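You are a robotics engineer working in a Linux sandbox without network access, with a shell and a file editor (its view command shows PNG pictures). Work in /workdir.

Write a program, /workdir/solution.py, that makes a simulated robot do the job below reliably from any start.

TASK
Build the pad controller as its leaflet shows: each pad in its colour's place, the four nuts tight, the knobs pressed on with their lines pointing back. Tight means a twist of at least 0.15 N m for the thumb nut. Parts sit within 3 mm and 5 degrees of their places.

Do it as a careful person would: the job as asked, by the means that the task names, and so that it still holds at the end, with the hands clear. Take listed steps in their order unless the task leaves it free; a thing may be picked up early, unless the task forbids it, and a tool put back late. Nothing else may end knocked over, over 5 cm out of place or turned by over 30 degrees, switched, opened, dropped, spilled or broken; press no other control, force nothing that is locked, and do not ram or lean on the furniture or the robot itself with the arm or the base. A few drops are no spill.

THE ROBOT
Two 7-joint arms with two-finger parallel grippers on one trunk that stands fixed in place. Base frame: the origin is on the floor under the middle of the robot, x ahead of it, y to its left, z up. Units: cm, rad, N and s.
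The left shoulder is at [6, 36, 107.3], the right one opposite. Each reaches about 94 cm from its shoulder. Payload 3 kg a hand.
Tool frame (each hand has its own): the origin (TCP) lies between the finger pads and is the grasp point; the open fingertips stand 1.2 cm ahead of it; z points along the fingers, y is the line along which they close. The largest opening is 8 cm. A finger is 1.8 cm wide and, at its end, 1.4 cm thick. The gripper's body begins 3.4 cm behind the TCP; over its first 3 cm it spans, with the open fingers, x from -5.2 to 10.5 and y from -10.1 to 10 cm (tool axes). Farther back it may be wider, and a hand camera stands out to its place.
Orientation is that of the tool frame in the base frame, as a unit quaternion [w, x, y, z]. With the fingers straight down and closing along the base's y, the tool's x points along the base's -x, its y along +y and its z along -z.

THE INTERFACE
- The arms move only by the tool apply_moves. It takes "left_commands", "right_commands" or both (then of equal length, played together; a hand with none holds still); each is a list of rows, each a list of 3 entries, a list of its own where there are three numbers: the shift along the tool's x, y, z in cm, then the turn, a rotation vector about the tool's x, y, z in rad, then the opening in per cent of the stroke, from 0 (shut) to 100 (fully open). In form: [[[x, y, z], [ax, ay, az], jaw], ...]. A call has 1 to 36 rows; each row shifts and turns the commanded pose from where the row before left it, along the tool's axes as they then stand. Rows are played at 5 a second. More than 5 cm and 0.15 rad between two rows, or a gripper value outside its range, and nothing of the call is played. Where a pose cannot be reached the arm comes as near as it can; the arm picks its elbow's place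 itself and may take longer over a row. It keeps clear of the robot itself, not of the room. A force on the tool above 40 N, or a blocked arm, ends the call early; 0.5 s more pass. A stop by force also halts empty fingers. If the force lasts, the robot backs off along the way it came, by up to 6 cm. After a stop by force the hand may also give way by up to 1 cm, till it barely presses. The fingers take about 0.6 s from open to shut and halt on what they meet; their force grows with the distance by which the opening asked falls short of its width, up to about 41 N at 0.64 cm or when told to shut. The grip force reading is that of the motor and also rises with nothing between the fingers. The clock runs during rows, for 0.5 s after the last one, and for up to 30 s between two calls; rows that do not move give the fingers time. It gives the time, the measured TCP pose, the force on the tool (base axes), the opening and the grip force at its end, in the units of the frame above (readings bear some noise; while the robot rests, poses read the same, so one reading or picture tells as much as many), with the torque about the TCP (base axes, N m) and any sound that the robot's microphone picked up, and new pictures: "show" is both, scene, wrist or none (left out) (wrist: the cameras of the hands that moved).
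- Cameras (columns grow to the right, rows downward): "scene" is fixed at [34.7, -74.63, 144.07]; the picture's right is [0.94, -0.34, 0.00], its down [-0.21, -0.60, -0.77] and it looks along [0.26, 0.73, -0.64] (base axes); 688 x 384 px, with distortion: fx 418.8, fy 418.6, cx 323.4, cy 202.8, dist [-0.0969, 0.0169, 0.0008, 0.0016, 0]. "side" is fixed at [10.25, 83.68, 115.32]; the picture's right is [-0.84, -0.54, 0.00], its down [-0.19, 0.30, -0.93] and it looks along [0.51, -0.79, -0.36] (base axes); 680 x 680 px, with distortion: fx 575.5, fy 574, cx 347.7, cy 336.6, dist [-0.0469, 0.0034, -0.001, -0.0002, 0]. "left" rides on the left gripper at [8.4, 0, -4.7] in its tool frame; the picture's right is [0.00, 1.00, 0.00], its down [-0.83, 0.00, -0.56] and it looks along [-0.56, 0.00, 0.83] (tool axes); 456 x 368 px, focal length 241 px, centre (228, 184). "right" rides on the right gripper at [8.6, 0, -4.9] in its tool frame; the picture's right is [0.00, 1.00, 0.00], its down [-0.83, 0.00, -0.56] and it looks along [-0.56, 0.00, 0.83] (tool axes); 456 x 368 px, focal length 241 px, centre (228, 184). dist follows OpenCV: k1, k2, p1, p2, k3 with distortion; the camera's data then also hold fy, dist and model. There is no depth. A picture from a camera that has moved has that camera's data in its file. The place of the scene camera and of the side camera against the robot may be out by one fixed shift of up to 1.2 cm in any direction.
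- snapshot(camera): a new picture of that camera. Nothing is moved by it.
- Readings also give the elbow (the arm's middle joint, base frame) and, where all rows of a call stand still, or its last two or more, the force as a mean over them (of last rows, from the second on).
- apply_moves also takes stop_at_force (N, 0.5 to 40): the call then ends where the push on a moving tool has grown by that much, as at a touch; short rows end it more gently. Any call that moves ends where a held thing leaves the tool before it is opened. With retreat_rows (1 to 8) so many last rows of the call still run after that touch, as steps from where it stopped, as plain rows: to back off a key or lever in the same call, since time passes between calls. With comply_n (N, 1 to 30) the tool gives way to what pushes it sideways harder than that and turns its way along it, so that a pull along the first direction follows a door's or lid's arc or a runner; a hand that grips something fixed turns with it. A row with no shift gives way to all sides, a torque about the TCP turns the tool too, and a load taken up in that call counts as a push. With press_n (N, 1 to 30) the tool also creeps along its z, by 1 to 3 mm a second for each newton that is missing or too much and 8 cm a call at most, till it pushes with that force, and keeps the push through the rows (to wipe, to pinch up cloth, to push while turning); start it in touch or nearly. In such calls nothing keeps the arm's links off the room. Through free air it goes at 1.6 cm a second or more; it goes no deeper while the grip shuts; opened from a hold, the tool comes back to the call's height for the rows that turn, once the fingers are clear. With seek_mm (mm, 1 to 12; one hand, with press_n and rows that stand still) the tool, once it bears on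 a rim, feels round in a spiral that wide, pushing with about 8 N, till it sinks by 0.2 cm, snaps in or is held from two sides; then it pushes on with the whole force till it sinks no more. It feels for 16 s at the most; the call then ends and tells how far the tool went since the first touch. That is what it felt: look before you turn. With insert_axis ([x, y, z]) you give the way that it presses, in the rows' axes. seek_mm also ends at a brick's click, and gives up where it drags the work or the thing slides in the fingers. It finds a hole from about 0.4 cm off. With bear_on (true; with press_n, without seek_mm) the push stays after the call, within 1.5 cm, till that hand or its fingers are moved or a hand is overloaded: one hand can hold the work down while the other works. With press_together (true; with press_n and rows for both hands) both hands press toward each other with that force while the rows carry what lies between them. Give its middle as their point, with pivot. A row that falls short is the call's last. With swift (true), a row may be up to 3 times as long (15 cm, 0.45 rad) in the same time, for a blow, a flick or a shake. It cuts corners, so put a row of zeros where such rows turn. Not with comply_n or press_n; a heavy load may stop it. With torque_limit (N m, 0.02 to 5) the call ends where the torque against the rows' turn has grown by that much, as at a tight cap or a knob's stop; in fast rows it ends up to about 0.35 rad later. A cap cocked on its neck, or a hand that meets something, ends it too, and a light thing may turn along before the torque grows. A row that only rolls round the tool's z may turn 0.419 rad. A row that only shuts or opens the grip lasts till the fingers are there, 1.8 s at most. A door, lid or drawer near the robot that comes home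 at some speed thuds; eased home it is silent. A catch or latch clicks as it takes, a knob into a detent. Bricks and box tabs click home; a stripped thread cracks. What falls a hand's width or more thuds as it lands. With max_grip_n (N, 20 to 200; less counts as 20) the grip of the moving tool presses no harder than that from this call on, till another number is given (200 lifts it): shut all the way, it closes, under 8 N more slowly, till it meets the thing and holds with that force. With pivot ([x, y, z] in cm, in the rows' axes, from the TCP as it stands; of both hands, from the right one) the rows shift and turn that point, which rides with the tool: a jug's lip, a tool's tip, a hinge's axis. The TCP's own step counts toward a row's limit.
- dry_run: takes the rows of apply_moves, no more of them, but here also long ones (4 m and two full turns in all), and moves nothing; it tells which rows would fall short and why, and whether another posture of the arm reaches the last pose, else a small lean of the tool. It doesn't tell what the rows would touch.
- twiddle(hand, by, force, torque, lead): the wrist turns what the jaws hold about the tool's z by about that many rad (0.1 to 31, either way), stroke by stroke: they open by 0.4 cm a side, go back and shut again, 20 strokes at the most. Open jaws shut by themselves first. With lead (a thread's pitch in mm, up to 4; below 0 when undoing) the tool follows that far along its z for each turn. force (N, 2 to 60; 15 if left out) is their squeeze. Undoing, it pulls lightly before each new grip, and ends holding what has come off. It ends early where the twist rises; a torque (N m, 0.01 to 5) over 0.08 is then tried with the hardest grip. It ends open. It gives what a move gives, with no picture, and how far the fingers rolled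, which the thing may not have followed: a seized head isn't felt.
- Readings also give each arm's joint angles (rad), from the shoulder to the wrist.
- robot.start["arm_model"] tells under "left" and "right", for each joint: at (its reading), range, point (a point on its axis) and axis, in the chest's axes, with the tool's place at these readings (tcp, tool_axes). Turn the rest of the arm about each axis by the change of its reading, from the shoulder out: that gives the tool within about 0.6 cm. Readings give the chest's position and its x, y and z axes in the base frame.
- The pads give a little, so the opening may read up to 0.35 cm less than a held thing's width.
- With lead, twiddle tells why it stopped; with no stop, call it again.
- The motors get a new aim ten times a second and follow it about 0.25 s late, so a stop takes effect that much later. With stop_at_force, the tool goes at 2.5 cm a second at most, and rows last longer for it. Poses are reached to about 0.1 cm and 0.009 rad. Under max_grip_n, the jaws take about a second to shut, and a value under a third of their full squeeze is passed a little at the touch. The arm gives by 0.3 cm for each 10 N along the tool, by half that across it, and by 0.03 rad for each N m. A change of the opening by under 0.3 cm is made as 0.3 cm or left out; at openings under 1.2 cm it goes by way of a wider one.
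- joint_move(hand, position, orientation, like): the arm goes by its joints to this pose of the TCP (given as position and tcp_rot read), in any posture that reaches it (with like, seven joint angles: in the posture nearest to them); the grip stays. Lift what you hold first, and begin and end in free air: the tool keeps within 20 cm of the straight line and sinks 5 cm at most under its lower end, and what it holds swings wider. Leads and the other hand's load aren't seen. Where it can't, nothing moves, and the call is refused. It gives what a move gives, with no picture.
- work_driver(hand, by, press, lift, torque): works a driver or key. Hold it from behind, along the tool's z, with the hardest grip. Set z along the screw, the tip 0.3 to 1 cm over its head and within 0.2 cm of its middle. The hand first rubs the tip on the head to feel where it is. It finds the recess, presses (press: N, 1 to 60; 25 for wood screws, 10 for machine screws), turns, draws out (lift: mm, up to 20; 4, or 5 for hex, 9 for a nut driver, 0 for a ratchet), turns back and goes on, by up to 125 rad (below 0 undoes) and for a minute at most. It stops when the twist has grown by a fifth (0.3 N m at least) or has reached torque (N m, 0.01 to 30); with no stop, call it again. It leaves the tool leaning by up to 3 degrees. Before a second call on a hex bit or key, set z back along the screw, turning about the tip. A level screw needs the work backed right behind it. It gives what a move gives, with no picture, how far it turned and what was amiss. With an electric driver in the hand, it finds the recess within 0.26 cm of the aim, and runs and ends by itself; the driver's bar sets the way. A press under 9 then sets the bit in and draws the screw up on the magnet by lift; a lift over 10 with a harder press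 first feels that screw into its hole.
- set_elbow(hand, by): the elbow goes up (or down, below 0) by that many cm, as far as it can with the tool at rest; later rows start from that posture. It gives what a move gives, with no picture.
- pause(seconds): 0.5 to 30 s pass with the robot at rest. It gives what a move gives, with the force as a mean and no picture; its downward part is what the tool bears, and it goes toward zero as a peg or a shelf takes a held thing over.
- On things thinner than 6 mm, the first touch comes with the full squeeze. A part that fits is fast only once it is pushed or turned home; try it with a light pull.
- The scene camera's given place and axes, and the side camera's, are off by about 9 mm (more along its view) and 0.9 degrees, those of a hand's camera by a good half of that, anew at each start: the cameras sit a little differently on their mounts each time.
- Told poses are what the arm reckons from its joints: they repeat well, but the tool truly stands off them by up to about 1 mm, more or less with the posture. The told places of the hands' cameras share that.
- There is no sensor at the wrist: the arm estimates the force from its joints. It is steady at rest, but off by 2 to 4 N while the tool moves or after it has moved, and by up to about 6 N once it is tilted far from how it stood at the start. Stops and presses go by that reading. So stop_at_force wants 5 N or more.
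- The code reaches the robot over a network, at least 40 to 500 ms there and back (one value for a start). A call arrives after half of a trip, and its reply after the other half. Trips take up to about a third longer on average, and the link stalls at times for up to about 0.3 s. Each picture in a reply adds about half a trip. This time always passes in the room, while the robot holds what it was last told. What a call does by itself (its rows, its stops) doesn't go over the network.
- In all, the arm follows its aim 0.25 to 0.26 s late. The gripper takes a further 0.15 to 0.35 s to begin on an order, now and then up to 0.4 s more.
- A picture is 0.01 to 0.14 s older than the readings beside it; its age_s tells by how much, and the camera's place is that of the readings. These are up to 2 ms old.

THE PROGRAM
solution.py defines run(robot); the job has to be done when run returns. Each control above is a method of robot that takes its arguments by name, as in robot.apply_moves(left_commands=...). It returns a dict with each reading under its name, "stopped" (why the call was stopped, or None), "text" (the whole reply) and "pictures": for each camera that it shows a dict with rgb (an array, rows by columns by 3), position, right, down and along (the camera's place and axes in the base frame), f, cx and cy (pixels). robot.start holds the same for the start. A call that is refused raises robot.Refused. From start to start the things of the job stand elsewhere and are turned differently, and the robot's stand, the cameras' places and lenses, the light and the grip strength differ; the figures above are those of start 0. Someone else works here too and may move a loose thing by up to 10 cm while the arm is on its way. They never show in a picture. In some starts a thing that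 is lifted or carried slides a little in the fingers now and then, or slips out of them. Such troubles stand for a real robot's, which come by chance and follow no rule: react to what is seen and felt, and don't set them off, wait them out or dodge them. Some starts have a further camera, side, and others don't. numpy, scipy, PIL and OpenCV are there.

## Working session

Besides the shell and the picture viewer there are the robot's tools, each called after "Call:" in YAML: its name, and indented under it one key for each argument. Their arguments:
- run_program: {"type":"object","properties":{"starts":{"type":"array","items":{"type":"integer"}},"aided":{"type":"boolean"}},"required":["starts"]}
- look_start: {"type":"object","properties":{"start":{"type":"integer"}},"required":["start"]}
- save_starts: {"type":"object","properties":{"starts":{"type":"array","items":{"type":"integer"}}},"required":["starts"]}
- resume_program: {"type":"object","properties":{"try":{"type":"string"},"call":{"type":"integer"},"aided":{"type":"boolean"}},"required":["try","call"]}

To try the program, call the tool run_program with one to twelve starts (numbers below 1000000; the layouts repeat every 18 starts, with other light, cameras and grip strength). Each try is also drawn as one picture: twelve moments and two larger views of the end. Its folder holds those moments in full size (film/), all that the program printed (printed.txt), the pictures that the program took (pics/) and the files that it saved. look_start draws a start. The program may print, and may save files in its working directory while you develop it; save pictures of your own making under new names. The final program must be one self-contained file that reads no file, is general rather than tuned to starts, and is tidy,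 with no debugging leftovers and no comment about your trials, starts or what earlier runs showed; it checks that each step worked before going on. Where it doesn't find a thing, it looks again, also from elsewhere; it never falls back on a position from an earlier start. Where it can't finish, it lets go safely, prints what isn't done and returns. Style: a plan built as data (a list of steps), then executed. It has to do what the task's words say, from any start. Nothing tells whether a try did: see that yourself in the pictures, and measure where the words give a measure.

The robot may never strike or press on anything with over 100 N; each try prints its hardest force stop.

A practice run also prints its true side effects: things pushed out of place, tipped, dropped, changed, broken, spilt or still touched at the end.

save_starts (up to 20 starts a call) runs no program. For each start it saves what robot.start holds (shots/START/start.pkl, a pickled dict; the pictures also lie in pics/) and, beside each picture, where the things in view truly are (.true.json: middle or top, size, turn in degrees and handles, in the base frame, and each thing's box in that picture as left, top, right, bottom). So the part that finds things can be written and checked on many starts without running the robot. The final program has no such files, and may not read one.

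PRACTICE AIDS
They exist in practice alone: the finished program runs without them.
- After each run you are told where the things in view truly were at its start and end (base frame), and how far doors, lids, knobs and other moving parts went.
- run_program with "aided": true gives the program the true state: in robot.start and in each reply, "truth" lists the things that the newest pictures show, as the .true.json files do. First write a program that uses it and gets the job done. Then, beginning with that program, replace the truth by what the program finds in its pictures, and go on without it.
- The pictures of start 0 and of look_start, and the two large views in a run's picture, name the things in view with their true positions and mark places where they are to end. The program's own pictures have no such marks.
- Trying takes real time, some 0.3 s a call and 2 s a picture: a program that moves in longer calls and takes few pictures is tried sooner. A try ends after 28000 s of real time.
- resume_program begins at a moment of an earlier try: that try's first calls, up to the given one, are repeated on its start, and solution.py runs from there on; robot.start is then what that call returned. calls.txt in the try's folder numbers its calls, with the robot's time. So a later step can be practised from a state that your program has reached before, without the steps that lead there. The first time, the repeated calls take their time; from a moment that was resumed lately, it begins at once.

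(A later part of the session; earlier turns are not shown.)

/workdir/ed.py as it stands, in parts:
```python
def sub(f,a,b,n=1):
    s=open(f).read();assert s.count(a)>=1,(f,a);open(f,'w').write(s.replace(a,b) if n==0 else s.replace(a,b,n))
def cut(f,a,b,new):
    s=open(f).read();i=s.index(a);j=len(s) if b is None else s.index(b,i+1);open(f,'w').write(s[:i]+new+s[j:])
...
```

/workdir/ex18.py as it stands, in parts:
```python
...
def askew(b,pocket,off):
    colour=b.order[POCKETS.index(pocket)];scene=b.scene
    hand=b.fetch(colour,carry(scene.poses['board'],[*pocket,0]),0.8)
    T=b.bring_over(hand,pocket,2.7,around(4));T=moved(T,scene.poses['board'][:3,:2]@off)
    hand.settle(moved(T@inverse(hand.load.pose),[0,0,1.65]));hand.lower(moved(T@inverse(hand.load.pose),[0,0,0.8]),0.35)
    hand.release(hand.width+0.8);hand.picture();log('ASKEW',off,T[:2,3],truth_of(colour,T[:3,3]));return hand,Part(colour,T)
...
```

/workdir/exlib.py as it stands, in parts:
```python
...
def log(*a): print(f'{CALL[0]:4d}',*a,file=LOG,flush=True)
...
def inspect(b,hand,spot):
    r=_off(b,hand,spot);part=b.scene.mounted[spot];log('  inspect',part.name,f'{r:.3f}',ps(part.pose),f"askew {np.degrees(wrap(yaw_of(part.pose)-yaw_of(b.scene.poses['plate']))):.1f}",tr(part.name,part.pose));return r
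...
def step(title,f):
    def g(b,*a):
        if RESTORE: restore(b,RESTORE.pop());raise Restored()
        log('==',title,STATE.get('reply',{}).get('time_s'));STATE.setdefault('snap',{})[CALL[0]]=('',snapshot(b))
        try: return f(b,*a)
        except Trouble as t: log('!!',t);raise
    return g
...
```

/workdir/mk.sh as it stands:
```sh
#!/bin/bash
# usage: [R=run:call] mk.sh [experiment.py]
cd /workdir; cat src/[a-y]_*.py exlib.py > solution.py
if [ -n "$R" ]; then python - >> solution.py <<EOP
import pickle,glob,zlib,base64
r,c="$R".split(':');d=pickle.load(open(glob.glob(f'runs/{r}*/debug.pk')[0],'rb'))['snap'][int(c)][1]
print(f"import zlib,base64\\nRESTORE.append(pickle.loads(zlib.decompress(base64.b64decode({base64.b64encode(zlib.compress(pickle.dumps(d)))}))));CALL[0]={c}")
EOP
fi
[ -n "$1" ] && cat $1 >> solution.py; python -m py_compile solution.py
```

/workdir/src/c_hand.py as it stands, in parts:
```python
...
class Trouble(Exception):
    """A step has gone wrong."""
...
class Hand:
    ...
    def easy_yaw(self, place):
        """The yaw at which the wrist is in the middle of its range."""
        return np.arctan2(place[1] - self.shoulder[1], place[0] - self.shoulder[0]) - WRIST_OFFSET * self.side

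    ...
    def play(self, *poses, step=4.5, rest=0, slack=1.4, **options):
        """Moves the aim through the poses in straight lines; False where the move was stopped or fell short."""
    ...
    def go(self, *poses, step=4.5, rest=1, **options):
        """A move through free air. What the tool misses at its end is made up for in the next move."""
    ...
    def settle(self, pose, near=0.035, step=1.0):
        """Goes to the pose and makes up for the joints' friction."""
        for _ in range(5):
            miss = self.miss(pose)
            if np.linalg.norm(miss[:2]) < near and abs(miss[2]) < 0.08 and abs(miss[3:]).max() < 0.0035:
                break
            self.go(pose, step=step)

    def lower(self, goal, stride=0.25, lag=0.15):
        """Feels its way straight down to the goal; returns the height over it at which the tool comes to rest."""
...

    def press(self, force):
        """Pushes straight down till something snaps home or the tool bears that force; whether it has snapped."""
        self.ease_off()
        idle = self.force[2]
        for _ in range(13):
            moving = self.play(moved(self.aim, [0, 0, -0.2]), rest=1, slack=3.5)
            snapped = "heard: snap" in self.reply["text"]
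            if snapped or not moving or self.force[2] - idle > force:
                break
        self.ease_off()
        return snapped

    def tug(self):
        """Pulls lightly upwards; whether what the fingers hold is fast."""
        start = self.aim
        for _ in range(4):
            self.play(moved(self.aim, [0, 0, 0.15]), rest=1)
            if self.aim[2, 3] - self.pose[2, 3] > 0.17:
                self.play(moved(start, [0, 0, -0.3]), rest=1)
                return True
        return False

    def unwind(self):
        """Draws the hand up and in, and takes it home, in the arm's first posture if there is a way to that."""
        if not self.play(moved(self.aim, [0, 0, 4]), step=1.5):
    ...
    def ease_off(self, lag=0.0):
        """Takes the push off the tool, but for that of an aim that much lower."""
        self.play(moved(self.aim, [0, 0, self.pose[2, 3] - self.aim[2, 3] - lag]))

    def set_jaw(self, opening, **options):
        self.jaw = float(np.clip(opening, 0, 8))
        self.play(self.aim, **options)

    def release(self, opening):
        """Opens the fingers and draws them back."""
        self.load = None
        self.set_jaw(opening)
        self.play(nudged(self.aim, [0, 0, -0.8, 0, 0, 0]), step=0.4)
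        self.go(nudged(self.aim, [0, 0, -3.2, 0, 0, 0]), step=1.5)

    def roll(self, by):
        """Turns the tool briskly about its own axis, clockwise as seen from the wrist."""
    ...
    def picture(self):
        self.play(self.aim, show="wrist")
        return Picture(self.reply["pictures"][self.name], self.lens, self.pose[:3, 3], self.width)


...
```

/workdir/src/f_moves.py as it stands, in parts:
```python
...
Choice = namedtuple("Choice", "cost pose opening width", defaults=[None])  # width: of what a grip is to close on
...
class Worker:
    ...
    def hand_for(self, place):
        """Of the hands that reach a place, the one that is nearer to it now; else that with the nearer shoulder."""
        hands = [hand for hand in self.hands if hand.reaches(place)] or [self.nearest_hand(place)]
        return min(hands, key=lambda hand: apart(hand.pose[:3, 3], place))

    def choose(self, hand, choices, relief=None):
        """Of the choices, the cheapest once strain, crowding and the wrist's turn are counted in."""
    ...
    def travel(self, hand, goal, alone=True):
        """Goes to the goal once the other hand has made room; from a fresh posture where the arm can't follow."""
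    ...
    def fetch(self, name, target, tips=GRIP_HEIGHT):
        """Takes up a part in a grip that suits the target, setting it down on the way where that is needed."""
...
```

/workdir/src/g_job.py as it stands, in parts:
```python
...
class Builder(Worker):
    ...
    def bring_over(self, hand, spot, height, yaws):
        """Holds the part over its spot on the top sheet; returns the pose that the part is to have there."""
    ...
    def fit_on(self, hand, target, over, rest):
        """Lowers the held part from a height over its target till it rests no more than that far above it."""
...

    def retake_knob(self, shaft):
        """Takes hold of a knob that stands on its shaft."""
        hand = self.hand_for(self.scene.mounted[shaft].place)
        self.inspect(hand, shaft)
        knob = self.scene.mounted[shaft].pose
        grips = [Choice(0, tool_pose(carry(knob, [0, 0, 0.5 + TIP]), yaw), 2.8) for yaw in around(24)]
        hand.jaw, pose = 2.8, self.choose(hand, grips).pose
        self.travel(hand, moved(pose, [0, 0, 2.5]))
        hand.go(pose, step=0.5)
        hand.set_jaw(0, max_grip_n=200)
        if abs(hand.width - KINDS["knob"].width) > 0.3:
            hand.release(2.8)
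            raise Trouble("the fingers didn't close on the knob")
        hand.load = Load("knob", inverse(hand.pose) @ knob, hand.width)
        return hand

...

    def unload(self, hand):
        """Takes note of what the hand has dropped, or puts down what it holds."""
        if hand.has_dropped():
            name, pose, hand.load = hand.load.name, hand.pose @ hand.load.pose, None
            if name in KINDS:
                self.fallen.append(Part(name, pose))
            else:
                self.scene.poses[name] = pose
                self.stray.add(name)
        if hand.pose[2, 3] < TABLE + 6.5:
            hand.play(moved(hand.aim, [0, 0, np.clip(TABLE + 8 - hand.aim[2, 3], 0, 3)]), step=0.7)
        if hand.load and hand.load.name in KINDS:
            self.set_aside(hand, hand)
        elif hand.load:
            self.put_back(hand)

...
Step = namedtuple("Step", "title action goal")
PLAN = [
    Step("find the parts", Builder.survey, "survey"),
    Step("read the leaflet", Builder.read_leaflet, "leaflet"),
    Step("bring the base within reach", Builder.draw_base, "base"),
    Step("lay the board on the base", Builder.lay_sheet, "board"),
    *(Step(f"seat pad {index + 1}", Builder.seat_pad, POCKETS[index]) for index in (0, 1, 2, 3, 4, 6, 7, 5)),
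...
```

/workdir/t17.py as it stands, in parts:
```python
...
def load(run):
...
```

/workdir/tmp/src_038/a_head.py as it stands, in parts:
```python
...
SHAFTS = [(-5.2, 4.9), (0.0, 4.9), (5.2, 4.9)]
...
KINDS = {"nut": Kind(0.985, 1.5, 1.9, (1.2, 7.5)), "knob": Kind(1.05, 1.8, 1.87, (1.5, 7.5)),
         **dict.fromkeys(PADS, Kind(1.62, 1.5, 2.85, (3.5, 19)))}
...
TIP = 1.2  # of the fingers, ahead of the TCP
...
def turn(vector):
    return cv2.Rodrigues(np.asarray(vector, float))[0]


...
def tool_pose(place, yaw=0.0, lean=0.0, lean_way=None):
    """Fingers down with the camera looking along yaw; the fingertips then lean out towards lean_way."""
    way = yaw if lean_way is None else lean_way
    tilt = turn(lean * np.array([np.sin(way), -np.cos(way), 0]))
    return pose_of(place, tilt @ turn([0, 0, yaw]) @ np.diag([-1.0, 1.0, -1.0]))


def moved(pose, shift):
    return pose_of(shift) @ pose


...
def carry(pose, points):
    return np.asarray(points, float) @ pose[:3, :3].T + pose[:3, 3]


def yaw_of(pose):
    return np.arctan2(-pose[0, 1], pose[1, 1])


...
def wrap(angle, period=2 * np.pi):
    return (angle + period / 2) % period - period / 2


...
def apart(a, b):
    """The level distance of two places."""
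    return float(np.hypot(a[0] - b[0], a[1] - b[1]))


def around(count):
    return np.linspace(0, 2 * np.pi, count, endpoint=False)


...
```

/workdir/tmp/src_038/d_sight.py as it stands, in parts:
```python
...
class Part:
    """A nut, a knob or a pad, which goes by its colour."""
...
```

```bash
cd /workdir && cat src/a_head.py && grep -n -i "knob" src/b_*.py src/d_*.py src/e_*.py | cut -c1-200
```

```text
"""Builds the pad controller: board, pads, face plate, thumb nuts and knobs.

Lengths are in cm, angles in rad. A pose is a 4 x 4 matrix. The kit's axes are those of someone who sits before the
controller: x to the right, y to the back, z up. Board and plate have their origin in the middle of their top face,
the base in the middle of its floor, small parts in the middle of their foot.
"""
from collections import Counter, namedtuple
from contextlib import suppress
from dataclasses import dataclass
from functools import cached_property, partial
from itertools import permutations, product

import cv2
import numpy as np
from scipy.spatial.transform import Rotation

# ---------------------------------------------------------------- the kit and the robot

SHEET = (12.4, 7.3)  # half sizes of board and plate
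POCKETS = [((column - 1.5) * 4.4, -row * 4.4) for row in range(2) for column in range(4)]  # back row first
STUDS = [(-11.1, 5.0), (11.1, 5.0), (-11.1, -5.0), (11.1, -5.0)]
SHAFTS = [(-5.2, 4.9), (0.0, 4.9), (5.2, 4.9)]
RIBS = [((0, 0), np.pi / 2), ((-2.2, -2.2), 0), ((2.2, -2.2), 0), ((0, -4.4), np.pi / 2), ((-4.4, 0), np.pi / 2),
        ((4.4, 0), np.pi / 2)]  # between the pockets or windows, each with the tool's yaw for a grip on it
TRESTLE_HEIGHT, FLOOR_HEIGHT = 2.0, 1.6  # over the table
THICKNESS = {"board": 0.16, "plate": 0.2}
SEAT = {"board": 0.16, "plate": 1.1}  # of their top faces over the base's floor, once they are in place
GRID_HEIGHT = 0.3
PITCH = 0.08  # of the studs' thread
BLOCKS = {  # what is solid: middle, half sizes and top
    "base": [((0, 0), (12.6, 6.0), 0), ((-13, 0), (0.45, 7.3), 1.05), ((13, 0), (0.45, 7.3), 1.05),
             *((stud, (0.4, 0.4), 2.3) for stud in STUDS)],
    "board": [((0, 0), SHEET, GRID_HEIGHT), *((shaft, (0.6, 0.6), 2.4) for shaft in SHAFTS)],
    "plate": [((0, 0), SHEET, 0)],
}
PADS = ("red", "yellow", "blue", "purple")

Kind = namedtuple("Kind", "radius height width areas")  # width: in the grip; areas: least and most seen from above
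KINDS = {"nut": Kind(0.985, 1.5, 1.9, (1.2, 7.5)), "knob": Kind(1.05, 1.8, 1.87, (1.5, 7.5)),
         **dict.fromkeys(PADS, Kind(1.62, 1.5, 2.85, (3.5, 19)))}

TABLE = 74.0  # each hand's heights are corrected so that the table top lies here
WRIST_OFFSET = 0.785  # of the last joint's zero from the middle of its range
TIP = 1.2  # of the fingers, ahead of the TCP
LENS_AXES = Rotation.from_euler("zy", [np.pi / 2, -0.5973]).as_matrix()  # right, down and along in the tool's axes


# ---------------------------------------------------------------- geometry

def turn(vector):
    return cv2.Rodrigues(np.asarray(vector, float))[0]


def turn_vector(matrix):
    return Rotation.from_matrix(matrix).as_rotvec()


def pose_of(place, axes=None):
    pose = np.eye(4)
    pose[:3, 3] = place
    if axes is not None:
        pose[:3, :3] = axes
    return pose


def level_pose(x, y, z, yaw=0.0):
    return pose_of([x, y, z], turn([0, 0, yaw]))


def tool_pose(place, yaw=0.0, lean=0.0, lean_way=None):
    """Fingers down with the camera looking along yaw; the fingertips then lean out towards lean_way."""
    way = yaw if lean_way is None else lean_way
    tilt = turn(lean * np.array([np.sin(way), -np.cos(way), 0]))
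    return pose_of(place, tilt @ turn([0, 0, yaw]) @ np.diag([-1.0, 1.0, -1.0]))


def moved(pose, shift):
    return pose_of(shift) @ pose


def nudged(pose, change):
    """The pose shifted and turned along its own axes."""
    return pose @ pose_of(change[:3], turn(change[3:6]))


def swung(pose, change):
    """The pose shifted along, and turned in its place about, the room's axes."""
    return pose_of(pose[:3, 3] + change[:3], turn(change[3:6]) @ pose[:3, :3])


def inverse(pose):
    return pose_of(-pose[:3, :3].T @ pose[:3, 3], pose[:3, :3].T)


def carry(pose, points):
    return np.asarray(points, float) @ pose[:3, :3].T + pose[:3, 3]


def yaw_of(pose):
    return np.arctan2(-pose[0, 1], pose[1, 1])


def tilt_of(pose):
    return np.arctan2(np.hypot(pose[0, 2], pose[1, 2]), pose[2, 2])


def wrap(angle, period=2 * np.pi):
    return (angle + period / 2) % period - period / 2


def unit(vectors):
    return vectors / np.maximum(np.linalg.norm(vectors, axis=-1, keepdims=True), 1e-9)


def apart(a, b):
    """The level distance of two places."""
    return float(np.hypot(a[0] - b[0], a[1] - b[1]))


def around(count):
    return np.linspace(0, 2 * np.pi, count, endpoint=False)


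def corners(*spans):
    return np.array(list(product(*spans)), float)


def box(middle, half, low, high):
    return corners(*((centre - size, centre + size) for centre, size in zip(middle, half)), (low, high))


def drum(*rings):
    """The corners of a round solid, given by radii and their heights."""
    return np.array([(radius * np.cos(angle), radius * np.sin(angle), z)
                     for radius, z in rings for angle in around(24)])


BODIES = {  # the small parts as convex pieces
    "nut": [drum((0.985, 0.4), (0.985, 1.48)), drum((0.45, 0), (0.45, 0.4))], "knob": [drum((1.06, 0), (0.96, 1.78))],
    **dict.fromkeys(PADS, [np.vstack([box((0, 0), (1.61, 1.61), 0, 0.1), box((0, 0), (1.4, 1.4), 1.4, 1.5)])]),
}
MOUNT = pose_of([8.6, 0, -4.9], LENS_AXES)  # where a hand's camera is meant to sit, in the tool's frame


src/b_picture.py:302:    "knob": Looks(softened, -BRIGHT, [line((0.095, 0.2, 1.84), (0.095, 0.95, 1.84), 6, BRIGHT),
src/d_sight.py:94:    """A nut, a knob or a pad, which goes by its colour."""
src/d_sight.py:122:    masks.update(yellow=golden, nut=golden | glints & picture.shows("white", "wood"), knob=picture.shows("black"))
src/d_sight.py:127:    """A knob's pose, turned about its axis to suit the white line on its top."""
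src/d_sight.py:137:    if part.name == "knob":
src/d_sight.py:138:        body = partial(outline, BODIES["knob"], -BRIGHT)
src/e_scene.py:42:        """The stud that a nut stands on, or the shaft that a knob stands on."""
src/e_scene.py:43:        spots = {"nut": STUDS, "knob": SHAFTS}.get(part.name, []) if "plate" in self.laid and part.upright else []
src/e_scene.py:63:            dark = masks["knob"] & (green < 0.3 * (np.median(white) if len(white) else 1))
src/e_scene.py:66:            masks["knob"] &= ~plate | opened(solid_patches(dark), 5)
```

```bash
cd /workdir && sed -n 60,140p exlib.py; cat ed.py; cat dev.py | head -80
```

```text
def fit_any_way(part,pictures,*g):
    f=_faw(part,pictures,*g);log('  anyway',part.name,ps(f.pose),f'tilt {tilt_of(f.pose):.2f} share {f.share:.2f} {f.count}',tr(part.name,f.pose));return f
_off=Builder.inspect
def inspect(b,hand,spot):
    r=_off(b,hand,spot);part=b.scene.mounted[spot];log('  inspect',part.name,f'{r:.3f}',ps(part.pose),f"askew {np.degrees(wrap(yaw_of(part.pose)-yaw_of(b.scene.poses['plate']))):.1f}",tr(part.name,part.pose));return r
Builder.inspect=inspect
_cih=Builder.check_in_hand
def check_in_hand(b,hand,picture):
    o=hand.load;_cih(b,hand,picture);n=hand.load
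    log('  inhand',n.name,'unseen' if n is o else '',n.pose[:3,3],'d',(n.pose-o.pose)[:3,3],turn_vector(n.pose[:3,:3]@o.pose[:3,:3].T))
Builder.check_in_hand=check_in_hand
_rec=Builder.recover
def recover(b):
    log('== recover');STATE.setdefault('snap',{})[CALL[0]]=('recover',snapshot(b))
    try: _rec(b)
    except Trouble as t: log('!! in recover',t);raise
class Restored(Trouble): pass
Builder.recover=recover
def step(title,f):
    def g(b,*a):
        if RESTORE: restore(b,RESTORE.pop());raise Restored()
        log('==',title,STATE.get('reply',{}).get('time_s'));STATE.setdefault('snap',{})[CALL[0]]=('',snapshot(b))
        try: return f(b,*a)
        except Trouble as t: log('!!',t);raise
    return g
def snapshot(b):
    s=b.scene;pk=np.packbits;P=lambda p:(p.name,p.pose,p.doubts)
    return dict(poses=dict(s.poses),laid=list(s.laid),mounted={k:P(p) for k,p in s.mounted.items()},loose=[P(p) for p in s.loose],front=s.front,bare=pk(s.bare),low=pk(s.low),safe=None if b.safe is None else pk(b.safe),kept=pk(b.kept_clear),
      order=b.order,done=set(b.done),trestles=dict(b.trestles),fallen=[P(p) for p in b.fallen],stray=set(b.stray),hands=[(h.lens.error,h.lens.gains,h.rise,h.jaw,h.aim,h.load and tuple(h.load)) for h in b.hands])
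def restore(b,d):
    s=b.scene;un=lambda a:np.unpackbits(a)[:s.bare.size].reshape(s.bare.shape)>0
    s.poses,s.laid,s.front=d['poses'],d['laid'],d['front'];s.mounted={k:Part(*v) for k,v in d['mounted'].items()};s.loose=[Part(*v) for v in d['loose']];s.bare=un(d['bare']);s.low=un(d['low']) if 'low' in d else d['ceiling']<=7
    b.safe,b.kept_clear,b.order,b.done,b.trestles,b.stray=un(d['safe']),un(d['kept']),d['order'],d['done'],d['trestles'],d['stray'];b.fallen=[Part(*v) for v in d['fallen']]
    for h,(e,g,rise,jaw,aim,load) in zip(b.hands,d['hands']):
        h.lens.error,h.lens.gains,h.rise,h.jaw,h.aim,h.load=e,g,rise,jaw,aim,load and Load(*load);h.read(h.reply)
RESTORE=[]
PLAN[:]=[Step(t,step(t,f),a) for t,f,a in PLAN]
_run=run
def run(robot):
    t0=time.time()
    try: _run(Spy(robot))
    except SystemExit: pass
    except Exception: log(traceback.format_exc());print(traceback.format_exc()[-600:])
    finally:
        print('calls',CALL[0],'pics',len(PICS),'sim',STATE['reply']['time_s'],'real',round(time.time()-t0),'cpu',round(time.process_time()))
        pickle.dump(dict(pics=PICS,snap=STATE.get('snap')),open('debug.pk','wb'))
def sub(f,a,b,n=1):
    s=open(f).read();assert s.count(a)>=1,(f,a);open(f,'w').write(s.replace(a,b) if n==0 else s.replace(a,b,n))
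def cut(f,a,b,new):
    s=open(f).read();i=s.index(a);j=len(s) if b is None else s.index(b,i+1);open(f,'w').write(s[:i]+new+s[j:])
A,B,C,D,E,F,G=['/workdir/src/'+x for x in 'a_head.py b_picture.py c_hand.py d_sight.py e_scene.py f_moves.py g_job.py'.split()]
import glob,pickle,json,sys,os
for _f in sorted(glob.glob('/workdir/src/[a-y]_*.py')): exec(compile(open(_f).read(),_f,'exec'))
from tools_m import montage,pk
np.set_printoptions(suppress=True,precision=3,linewidth=200)
def lens_axes(data): return Rotation.from_matrix(np.stack([data['right'],data['down'],data['along']],axis=1)).as_matrix()
def mkpic(d,lens,opening=8,mount=(8.55,0,-4.8)):
    C=lens_axes(d);R=C@LENS_AXES.T
    return Picture(d,lens,d['position']-R@np.array(mount),opening)
def srgb(p,g=1): return (np.clip(p.light*g,0,1)**(1/2.2)*255).astype(np.uint8)
def overlay(p,items,k=2,g=1,held=(),gamma=np.asarray):
    I=cv2.resize(srgb(p,g),None,fx=k,fy=k,interpolation=cv2.INTER_CUBIC)
    fr=p.free(held)
    cs,_=cv2.findContours(cv2.resize(fr,None,fx=k,fy=k,interpolation=cv2.INTER_NEAREST),cv2.RETR_LIST,cv2.CHAIN_APPROX_NONE);cv2.drawContours(I,cs,-1,(0,255,0),1)
    for shape,pose in items:
        if callable(shape): shape=shape(pose,p)
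        f=search_edges(shape,pose,p,gamma(cv2.GaussianBlur(p.light,(0,0),.5)),fr,1.5);uv=edge_pixels(shape,pose,p,p.eye)[0]
        for u,q,s,gd in zip(uv,f.pixels,f.seen,f.good):
            if s: cv2.circle(I,tuple((u*k-.5).round().astype(int).tolist()),1,(255,0,255) if gd and np.linalg.norm(u-q)<.9 else (0,255,255),-1)
    return I
def crop(p,items,P,r=40,k=5,g=1,gamma=np.asarray,held=()):
    I=overlay(p,items,k,g,held,gamma);u=(p.project(np.array(P))*k).astype(int);I=cv2.copyMakeBorder(I,r*k,r*k,r*k,r*k,0)
    u=np.clip(u,0,np.array(p.raw.shape[1::-1])*k)
    return I[u[1]:u[1]+2*r*k,u[0]:u[0]+2*r*k]
def ps(T): return f'[{T[0,3]:.3f} {T[1,3]:.3f} {T[2,3]:.3f} yaw {yaw_of(T):.4f} tilt {T[0,2]:.4f} {T[1,2]:.4f}]'
def dims(make,x0,pose,pics,freedoms=LEVEL,spans=(3,2,2,1.5,1.5),gamma=np.asarray):
    from scipy.optimize import least_squares
    names=list(x0);x=np.array([x0[n] for n in names],float);n=len(names)
    poses=pose if isinstance(pose,list) else [pose]
    for span in spans:
        sh=make(**dict(zip(names,x)))
        F=[[search_edges(sh,T,p,gamma(cv2.GaussianBlur(p.light,(0,0),.5)),p.free(),span) for p in pics] for T in poses]
        def st(v):
            out=[]
            for i,T in enumerate(poses):
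                c=np.zeros(6);c[list(freedoms)]=v[n+i*len(freedoms):n+(i+1)*len(freedoms)];out.append(nudged(T,c))
            return out
        def res(v):
            s=make(**dict(zip(names,v[:n])))
            return np.concatenate([((edge_pixels(s,T,p,p.eye)[0]-f.pixels)*f.normals).sum(1)[f.good] for T,ff in zip(st(v),F) for p,f in zip(pics,ff)]+[(v[:n]-x)*.3,v[n:]*.3])
        s=least_squares(res,np.r_[x,np.zeros(len(freedoms)*len(poses))],loss='cauchy',f_scale=.3,max_nfev=20)
        x=s.x[:n];poses=st(s.x)
    print(len(s.fun),np.median(abs(s.fun)).round(3),{a:round(float(b),3) for a,b in zip(names,x)})
    for T in poses[:4]: print('   ',ps(T))
    return make(**dict(zip(names,x))),poses
def lp(run,tag,lens=None):
    d=pickle.load(open(glob.glob(f'/workdir/runs/{run:03d}_*/{tag}.pk')[0],'rb'))
    T=d['told'];lens=lens or Lens(d['error'].copy(),np.ones(3))
    return Picture(dict(f=d['f'],cx=d['mid'][0],cy=d['mid'][1],position=T[:3,3],right=T[:3,0],down=T[:3,1],along=T[:3,2],rgb=d['raw']),lens,d['tool'][:3,3],d['opening'])
def sh(run,tags,cols=3,scale=1.4,g=1.5,path='/workdir/tmp/m1.png'):
    montage([srgb(lp(run,t),g)[::-1,::-1] for t in tags.split()],cols,path,scale)
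def lq(path,lens=None):
    d=pickle.load(open(path,'rb'));T=d['told'];lens=lens or Lens(d['error'].copy(),np.ones(3))
    return Picture(dict(f=d['f'],cx=d['mid'][0],cy=d['mid'][1],position=T[:3,3],right=T[:3,0],down=T[:3,1],along=T[:3,2],rgb=d['raw']),lens,d['tool'][:3,3],d['opening'])
def data(s):
    d=glob.glob(f'/workdir/runs/0[12][90]_start{s}')[0];P={}
    for h in 'lr':
        lens=Lens(np.zeros(6),np.ones(3))
        for k in 'sc':
            for i in range(4): P[f'{h}{k}{i}']=lq(f'{d}/{h}{k}{i}.pk',lens)
    return P,pickle.load(open(f'{d}/truth.pk','rb'))
def ortho(p,z,x=(30,105),y=(-72,60),s=6):
    X,Y=np.meshgrid(np.arange(x[1],x[0],-1/s),np.arange(y[1],y[0],-1/s),indexing='ij')
    W=np.stack([X,Y,0*X+z],-1);uv=p.project(W);d=W-p.eye[:3,3]
    return sample(p.light,uv),sample(p.free(),uv)*(-d[...,2]/np.linalg.norm(d,axis=-1))
def mosaic(pics,z=74,**k):
    O=[ortho(p,z,**k) for p in pics];I=np.stack([o[0] for o in O]);b=np.argmax([o[1] for o in O],0)
    return (np.clip(np.take_along_axis(I,b[None,...,None],0)[0]*1.5,0,1)**(1/2.2)*255).astype(np.uint8)
COL=np.array([(255,0,0),(255,255,0),(0,0,255),(160,0,255),(0,160,0),(255,160,0),(110,80,50),(0,160,160),(255,90,0),(255,255,255),(0,0,0)],np.uint8)
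def cal(s):
    P,T=data(s);o=pickle.load(open('/workdir/tmp/res.pk','rb'))[s]
    for h in 'lr': P[h+'s0'].lens.error,P[h+'s0'].lens.gains=o[h]
    return P,T,o
from PIL import Image
class Run:
    def __init__(s,name):
        s.dir=sorted(glob.glob(f'/workdir/runs/{name}*'),key=len)[0];d=pickle.load(open(s.dir+'/debug.pk','rb'));s.pics,s.snap=d['pics'],d['snap']
    def pic(s,call):
        m=s.pics[call];fs=sorted(glob.glob(s.dir+'/pics/*_left.png')+glob.glob(s.dir+'/pics/*_right.png'),key=lambda f:int(os.path.basename(f).split('_')[0]))
        k=len(fs)-len(s.pics)+sorted(s.pics).index(call);told=m['tool']@MOUNT
        def off(i):
```

```bash
cd /workdir && cat > /tmp/e1.py <<'EOF'
from ed import *
cut(C,'    def press(self, force):','    def tug(self):','''    def press(self, force):
        """Pushes straight down till something snaps home or the tool bears that force; whether it has snapped."""
        self.ease_off()
        start, idle = self.aim, self.force
        for _ in range(20):
            aside = GIVE * (self.force - idle)[:2]
            moving = self.play(moved(self.aim, [*aside, -0.2]), rest=1, slack=4)
            snapped = "heard: snap" in self.reply["text"]
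            if snapped or not moving or self.force[2] - idle[2] > force:
                break
        self.play(start, step=0.7)
        return snapped

''')
sub(A,'LENS_AXES =','GIVE = 0.015  # of the arm, for each newton across the tool\nLENS_AXES =')
cut(G,'    def retake_knob(self, shaft):','    def unload(self, hand):','''    def askew(self, shaft):
        """By how much the line of the knob on a shaft is turned away from the back."""
        return wrap(yaw_of(self.scene.mounted[shaft].pose) - yaw_of(self.scene.poses["plate"]))

    def hold_knob(self, hand, shaft):
        """Closes the fingers on a knob that stands on its shaft."""
        place = carry(self.scene.mounted[shaft].pose, [0, 0, 0.5 + TIP])
        grips = [Choice(0, tool_pose(place, hand.easy_yaw(place) + turned), 2.8) for turned in np.arange(-1.5, 2, 0.5)]
        hand.jaw, pose = 2.8, self.choose(hand, grips).pose
        self.travel(hand, moved(pose, [0, 0, 2.5]))
        hand.go(pose, step=0.5)
        hand.set_jaw(0, max_grip_n=200)
        if abs(hand.width - KINDS["knob"].width) > 0.3:
            hand.release(2.8)
            raise Trouble("the fingers didn't close on the knob")

    def aim_knob(self, hand, shaft):
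        """Turns a knob that stands loose on its shaft till its line points back."""
        for _ in range(4):
            self.inspect(hand, shaft)
            if abs(self.askew(shaft)) < 0.04:
                return
            self.hold_knob(hand, shaft)
            hand.roll(np.clip(self.askew(shaft), -1, 1))
            hand.release(2.8)
        raise Trouble("the knob's line can't be turned to the back")

    def press_knob(self, shaft):
        """Stands a knob on its shaft and presses on its top: pushed by its sides, it would slide and turn."""
        scene = self.scene
        seat = carry(scene.poses["plate"], [*shaft, 0])
        if shaft not in scene.mounted:
            hand = self.fetch("knob", seat)
            self.fit_on(hand, moved(self.bring_over(hand, shaft, 2.8, [0]), [0, 0, 0.13]), 1.6, 0.4)
            scene.mounted[shaft] = Part("knob", hand.pose @ hand.load.pose)
            hand.release(3.0)
        hand = self.hand_for(seat)
        self.aim_knob(hand, shaft)
        top = carry(scene.mounted[shaft].pose, [0, 0, KINDS["knob"].height + TIP])
        hand.jaw, pose = 0.0, self.choose(hand, [Choice(0, tool_pose(top, yaw), 0) for yaw in around(12)]).pose
        self.travel(hand, moved(pose, [0, 0, 1.5]))
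        hand.settle(moved(pose, [0, 0, 0.4]), 0.06)
        hand.lower(moved(pose, [0, 0, -0.6]))
        fast = hand.press(31)
        hand.release(0.0)
        if not fast:
            self.hold_knob(hand, shaft)
            fast = hand.tug()
            hand.release(2.8)
        self.inspect(hand, shaft)
        if not fast or abs(self.askew(shaft)) > 0.075:
            raise Trouble("the knob isn't fast on its shaft with its line pointing back")

''')
sub(C,'''        self.play(moved(start, [0, 0, -0.3]), rest=1)
                return True
        return False
''','''        break
        else:
            return False
''') if False else None
EOF
python /tmp/e1.py 2>&1 || PYTHONPATH=/workdir python /tmp/e1.py; grep -n "def tug" -A12 src/c_hand.py; grep -n "hand.press\|\.tug\|retake" src/*.py exlib.py
```

```text
148:    def tug(self):
149-        """Pulls lightly upwards; whether what the fingers hold is fast."""
150-        start = self.aim
151-        for _ in range(4):
152-            self.play(moved(self.aim, [0, 0, 0.15]), rest=1)
153-            if self.aim[2, 3] - self.pose[2, 3] > 0.17:
154-                self.play(moved(start, [0, 0, -0.3]), rest=1)
155-                return True
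156-        return False
157-
158-    def unwind(self):
159-        """Draws the hand up and in, and takes it home, in the arm's first posture if there is a way to that."""
160-        if not self.play(moved(self.aim, [0, 0, 4]), step=1.5):
src/g_job.py:451:        fast = hand.press(31)
src/g_job.py:455:            fast = hand.tug()
```

```bash
cd /workdir && cat > e2.py <<'EOF'
from ed import *
cut(C,'    def tug(self):','    def unwind(self):','''    def tug(self):
        """Pulls lightly upwards and goes back; whether what the fingers hold is fast."""
        start = self.aim
        for _ in range(4):
            self.play(moved(self.aim, [0, 0, 0.15]), rest=1)
            if fast := self.aim[2, 3] - self.pose[2, 3] > 0.17:
                break
        self.play(moved(start, [0, 0, -0.15]), step=0.3, rest=1)
        return fast

''')
sub(G,'abs(self.askew(shaft)) > 0.075','abs(self.askew(shaft)) > np.radians(5)')
EOF
python e2.py && rm e2.py && cat > ex21.py <<'EOF'

def state(b,hand,tag):
    p=hand.picture();pl=yaw_of(b.scene.poses['plate'])
    T=[t for t in hand.reply['truth'] if 'knob' in t['name']];t=min(T,key=lambda t:apart(t['centre'],hand.pose[:3,3]),default=None)
    ty=None if t is None or apart(t['centre'],hand.pose[:3,3])>1.5 else (t['yaw'],t['foot_top_z'],t.get('tilt'),np.round(t['centre'][:2],2))
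    log('STATE',tag,'true',ty,'tool',hand.pose[:3,3].round(2),round(np.degrees(yaw_of(hand.pose)),1),'plate',round(np.degrees(pl),1))
BLD=[None];IDX=[0]
_press=Hand.press
def press(h,f):
    global GIVE
    GIVE=0.0 if IDX[0]==0 else 0.015
    state(BLD[0],h,'touch');s=_press(h,f);state(BLD[0],h,f'pressed {s} give {GIVE}');return s and IDX[0]!=2
Hand.press=press
_tug=Hand.tug
def tug(h):
    r=_tug(h);log('STATE tug',r);return r
Hand.tug=tug
_bo=Builder.bring_over
def bring_over(b,hand,spot,height,yaws): return _bo(b,hand,spot,height,[0.2] if IDX[0]==1 else yaws)
Builder.bring_over=bring_over
_aim=Builder.aim_knob
def aim_knob(b,hand,shaft):
    state(b,hand,'released')
    if IDX[0]==2:
        b.inspect(hand,shaft);b.hold_knob(hand,shaft);hand.tug();hand.release(2.8)
    _aim(b,hand,shaft)
Builder.aim_knob=aim_knob
def knob(b,shaft):
    BLD[0]=b;IDX[0]=SHAFTS.index(shaft);b.press_knob(shaft)
PLAN[4:]=[Step('plate',step('plate',Builder.lay_sheet),'plate')]+[Step('knob',step('knob',knob),s) for s in SHAFTS]
EOF
./mk.sh ex21.py
```

```text
(no output)
```

Call:
run_program:
  starts: [104,103,110]
  aided: true

```text
start 104: the program ran to its end; ended at 1276 s after 629 calls; force stops 0; side effects: none; picture: runs/040_start104/film.png
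truly, at the start (base frame, cm): pad circuit board middle [62.5, 23.0, 77.3], turned 0.0 degrees; face plate middle [62.0, -27.0, 76.1], turned 176.0 degrees; yellow drum pad middle [47.0, 7.3, 74.7], turned 8.0 degrees; purple drum pad middle [45.1, 26.2, 74.7], turned -111.0 degrees; purple drum pad middle [51.5, -14.1, 74.7], turned 144.0 degrees; blue drum pad middle [47.3, -0.9, 74.7], turned 68.0 degrees; red drum pad middle [43.4, -12.6, 74.7], turned 140.0 degrees; yellow drum pad middle [56.9, -5.0, 74.7], turned -2.0 degrees; red drum pad middle [50.4, -7.6, 74.7], turned -16.0 degrees; blue drum pad middle [54.3, 6.4, 74.7], turned 48.0 degrees; thumb nut middle [54.4, -44.2, 74.7], turned 120.0 degrees; thumb nut middle [44.6, -29.3, 74.7], turned 168.0 degrees; thumb nut middle [60.7, -39.7, 74.7], turned -177.0 degrees; thumb nut middle [88.3, -21.6, 74.7], turned 134.0 degrees; black knob middle [51.7, 36.5, 74.9], turned 66.0 degrees; black knob middle [61.4, 36.2, 74.9], turned -134.0 degrees
truly, at the end (base frame, cm): pad circuit board middle [66.1, -2.0, 76.9], turned -90.0 degrees; face plate middle [66.1, -1.9, 76.6], turned -90.0 degrees; yellow drum pad middle [47.0, 7.3, 74.7], turned 8.0 degrees; purple drum pad middle [45.1, 26.2, 74.7], turned -111.0 degrees; purple drum pad middle [51.5, -14.1, 74.7], turned 144.0 degrees; blue drum pad middle [47.3, -0.9, 74.7], turned 68.0 degrees; red drum pad middle [43.4, -12.6, 74.7], turned 140.0 degrees; yellow drum pad middle [45.2, -19.2, 74.7], turned -1.0 degrees; red drum pad middle [50.4, -7.6, 74.7], turned -16.0 degrees; blue drum pad middle [46.0, 13.7, 74.7], turned 44.0 degrees; thumb nut middle [54.4, -44.2, 74.7], turned 120.0 degrees; thumb nut middle [44.6, -29.3, 74.7], turned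 168.0 degrees; thumb nut middle [60.7, -39.7, 74.7], turned -177.0 degrees; thumb nut middle [88.3, -21.6, 74.7], turned 134.0 degrees; black knob middle [71.0, -7.2, 77.7], turned -91.0 degrees; black knob middle [70.9, 3.2, 77.7], turned -90.0 degrees
knob: the knob isn't as it was seen
knob: the knob isn't fast on its shaft with its line pointing back
knob: the knob isn't fast on its shaft with its line pointing back
knob: the knob isn't fast on its shaft with its line pointing back
The controller is built.
calls 629 pics 130 sim 1275.9 real 893 cpu 36

start 103: the program ran to its end; ended at 1640 s after 866 calls; force stops 0; side effects: none; picture: runs/040_start103/film.png
truly, at the start (base frame, cm): pad circuit board middle [58.1, 22.1, 77.3], turned -3.0 degrees; face plate middle [55.9, -27.9, 76.1], turned -179.0 degrees; yellow drum pad middle [41.4, 4.6, 74.7], turned 59.0 degrees; purple drum pad middle [39.8, 18.6, 74.7], turned 60.0 degrees; purple drum pad middle [38.2, -13.6, 74.7], turned 176.0 degrees; blue drum pad middle [51.1, 4.0, 74.7], turned -106.0 degrees; red drum pad middle [44.4, -10.7, 74.7], turned -112.0 degrees; yellow drum pad middle [51.2, -12.0, 74.7], turned -45.0 degrees; red drum pad middle [38.6, -20.4, 74.7], turned 54.0 degrees; blue drum pad middle [52.2, -3.2, 74.7], turned -69.0 degrees; thumb nut middle [56.1, -42.9, 74.7], turned 24.0 degrees; thumb nut middle [45.6, -49.1, 74.7], turned 104.0 degrees; thumb nut middle [58.2, -50.0, 74.7], turned -99.0 degrees; thumb nut middle [80.9, -19.5, 74.7], turned 167.0 degrees; black knob middle [41.6, 25.1, 74.9], turned 81.0 degrees; black knob middle [52.6, 35.9, 74.9], turned -128.0 degrees
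truly, at the end (base frame, cm): pad circuit board middle [58.6, -2.0, 76.9], turned -89.0 degrees; face plate middle [58.6, -2.0, 76.6], turned -89.0 degrees; yellow drum pad middle [41.4, 4.6, 74.7], turned 59.0 degrees; purple drum pad middle [39.8, 18.6, 74.7], turned 60.0 degrees; purple drum pad middle [38.2, -13.6, 74.7], turned 176.0 degrees; blue drum pad middle [38.4, -7.0, 74.7], turned -105.0 degrees; red drum pad middle [44.4, -10.7, 74.7], turned -112.0 degrees; yellow drum pad middle [44.0, -3.8, 74.7], turned -46.0 degrees; red drum pad middle [38.6, -20.4, 74.7], turned 54.0 degrees; blue drum pad middle [44.1, 11.0, 74.7], turned -75.0 degrees; thumb nut middle [56.1, -42.9, 74.7], turned 24.0 degrees; thumb nut middle [45.6, -49.1, 74.7], turned 104.0 degrees; thumb nut middle [58.2, -50.0, 74.7], turned -99.0 degrees; thumb nut middle [80.9, -19.5, 74.7], turned 167.0 degrees; black knob middle [63.4, 3.3, 77.7], turned -88.0 degrees; black knob middle [63.5, -7.1, 77.7], turned -89.0 degrees
knob: the knob isn't fast on its shaft with its line pointing back
knob: the knob isn't fast on its shaft with its line pointing back
knob: the knob isn't fast on its shaft with its line pointing back
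knob: the knob isn't fast on its shaft with its line pointing back
knob: the knob isn't fast on its shaft with its line pointing back
knob: the knob isn't fast on its shaft with its line pointing back
knob: the knob isn't fast on its shaft with its line pointing back
knob: the knob isn't fast on its shaft with its line pointing back
Not done: knob
calls 866 pics 165 sim 1639.8 real 1187 cpu 38

start 110: the program ran to its end; ended at 1489 s after 852 calls; force stops 0; side effects: none; picture: runs/040_start110/film.png
truly, at the start (base frame, cm): pad circuit board middle [58.5, 13.7, 77.3], turned 5.0 degrees; face plate middle [58.9, -39.1, 76.1], turned -179.0 degrees; yellow drum pad middle [45.8, -10.5, 74.7], turned -94.0 degrees; purple drum pad middle [40.8, 16.3, 74.7], turned -153.0 degrees; purple drum pad middle [50.4, -22.8, 74.7], turned -6.0 degrees; blue drum pad middle [48.6, -28.4, 74.7], turned -88.0 degrees; red drum pad middle [37.4, -14.7, 74.7], turned -82.0 degrees; yellow drum pad middle [42.0, -0.6, 74.7], turned -35.0 degrees; red drum pad middle [50.1, -3.5, 74.7], turned -66.0 degrees; blue drum pad middle [52.1, -12.6, 74.7], turned 131.0 degrees; thumb nut middle [47.8, -49.8, 74.7], turned -157.0 degrees; thumb nut middle [41.0, -23.9, 74.7], turned 24.0 degrees; thumb nut middle [42.0, -56.2, 74.7], turned -174.0 degrees; thumb nut middle [76.3, -54.7, 74.7], turned 68.0 degrees; black knob middle [44.3, 26.2, 74.9], turned -70.0 degrees; black knob middle [49.7, 27.7, 74.9], turned -108.0 degrees
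truly, at the end (base frame, cm): pad circuit board middle [59.2, -12.1, 76.9], turned -90.0 degrees; face plate middle [59.2, -12.2, 76.6], turned -91.0 degrees; yellow drum pad middle [45.8, -10.5, 74.7], turned -94.0 degrees; purple drum pad middle [40.8, 16.3, 74.7], turned -153.0 degrees; purple drum pad middle [44.7, -19.3, 74.7], turned 1.0 degrees; blue drum pad middle [42.2, -29.3, 74.7], turned -80.0 degrees; red drum pad middle [37.4, -14.7, 74.7], turned -82.0 degrees; yellow drum pad middle [42.0, -0.6, 74.7], turned -35.0 degrees; red drum pad middle [41.8, 6.7, 74.7], turned -59.0 degrees; blue drum pad middle [40.3, -6.8, 74.7], turned 134.0 degrees; thumb nut middle [47.8, -49.8, 74.7], turned -157.0 degrees; thumb nut middle [41.0, -23.9, 74.7], turned 24.0 degrees; thumb nut middle [42.0, -56.2, 74.7], turned -174.0 degrees; thumb nut middle [76.3, -54.7, 74.7], turned 68.0 degrees; black knob middle [64.0, -17.4, 77.7], turned -91.0 degrees; black knob middle [64.1, -12.2, 77.7], turned -90.0 degrees
bring the base within reach: the blue pad isn't as it was seen
knob: the knob isn't fast on its shaft with its line pointing back
knob: the knob isn't fast on its shaft with its line pointing back
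knob: the knob isn't fast on its shaft with its line pointing back
knob: the knob isn't fast on its shaft with its line pointing back
knob: the knob isn't fast on its shaft with its line pointing back
knob: the knob isn't fast on its shaft with its line pointing back
knob: the knob isn't fast on its shaft with its line pointing back
knob: the knob isn't fast on its shaft with its line pointing back
Not done: knob
calls 852 pics 168 sim 1488.7 real 1075 cpu 40
```

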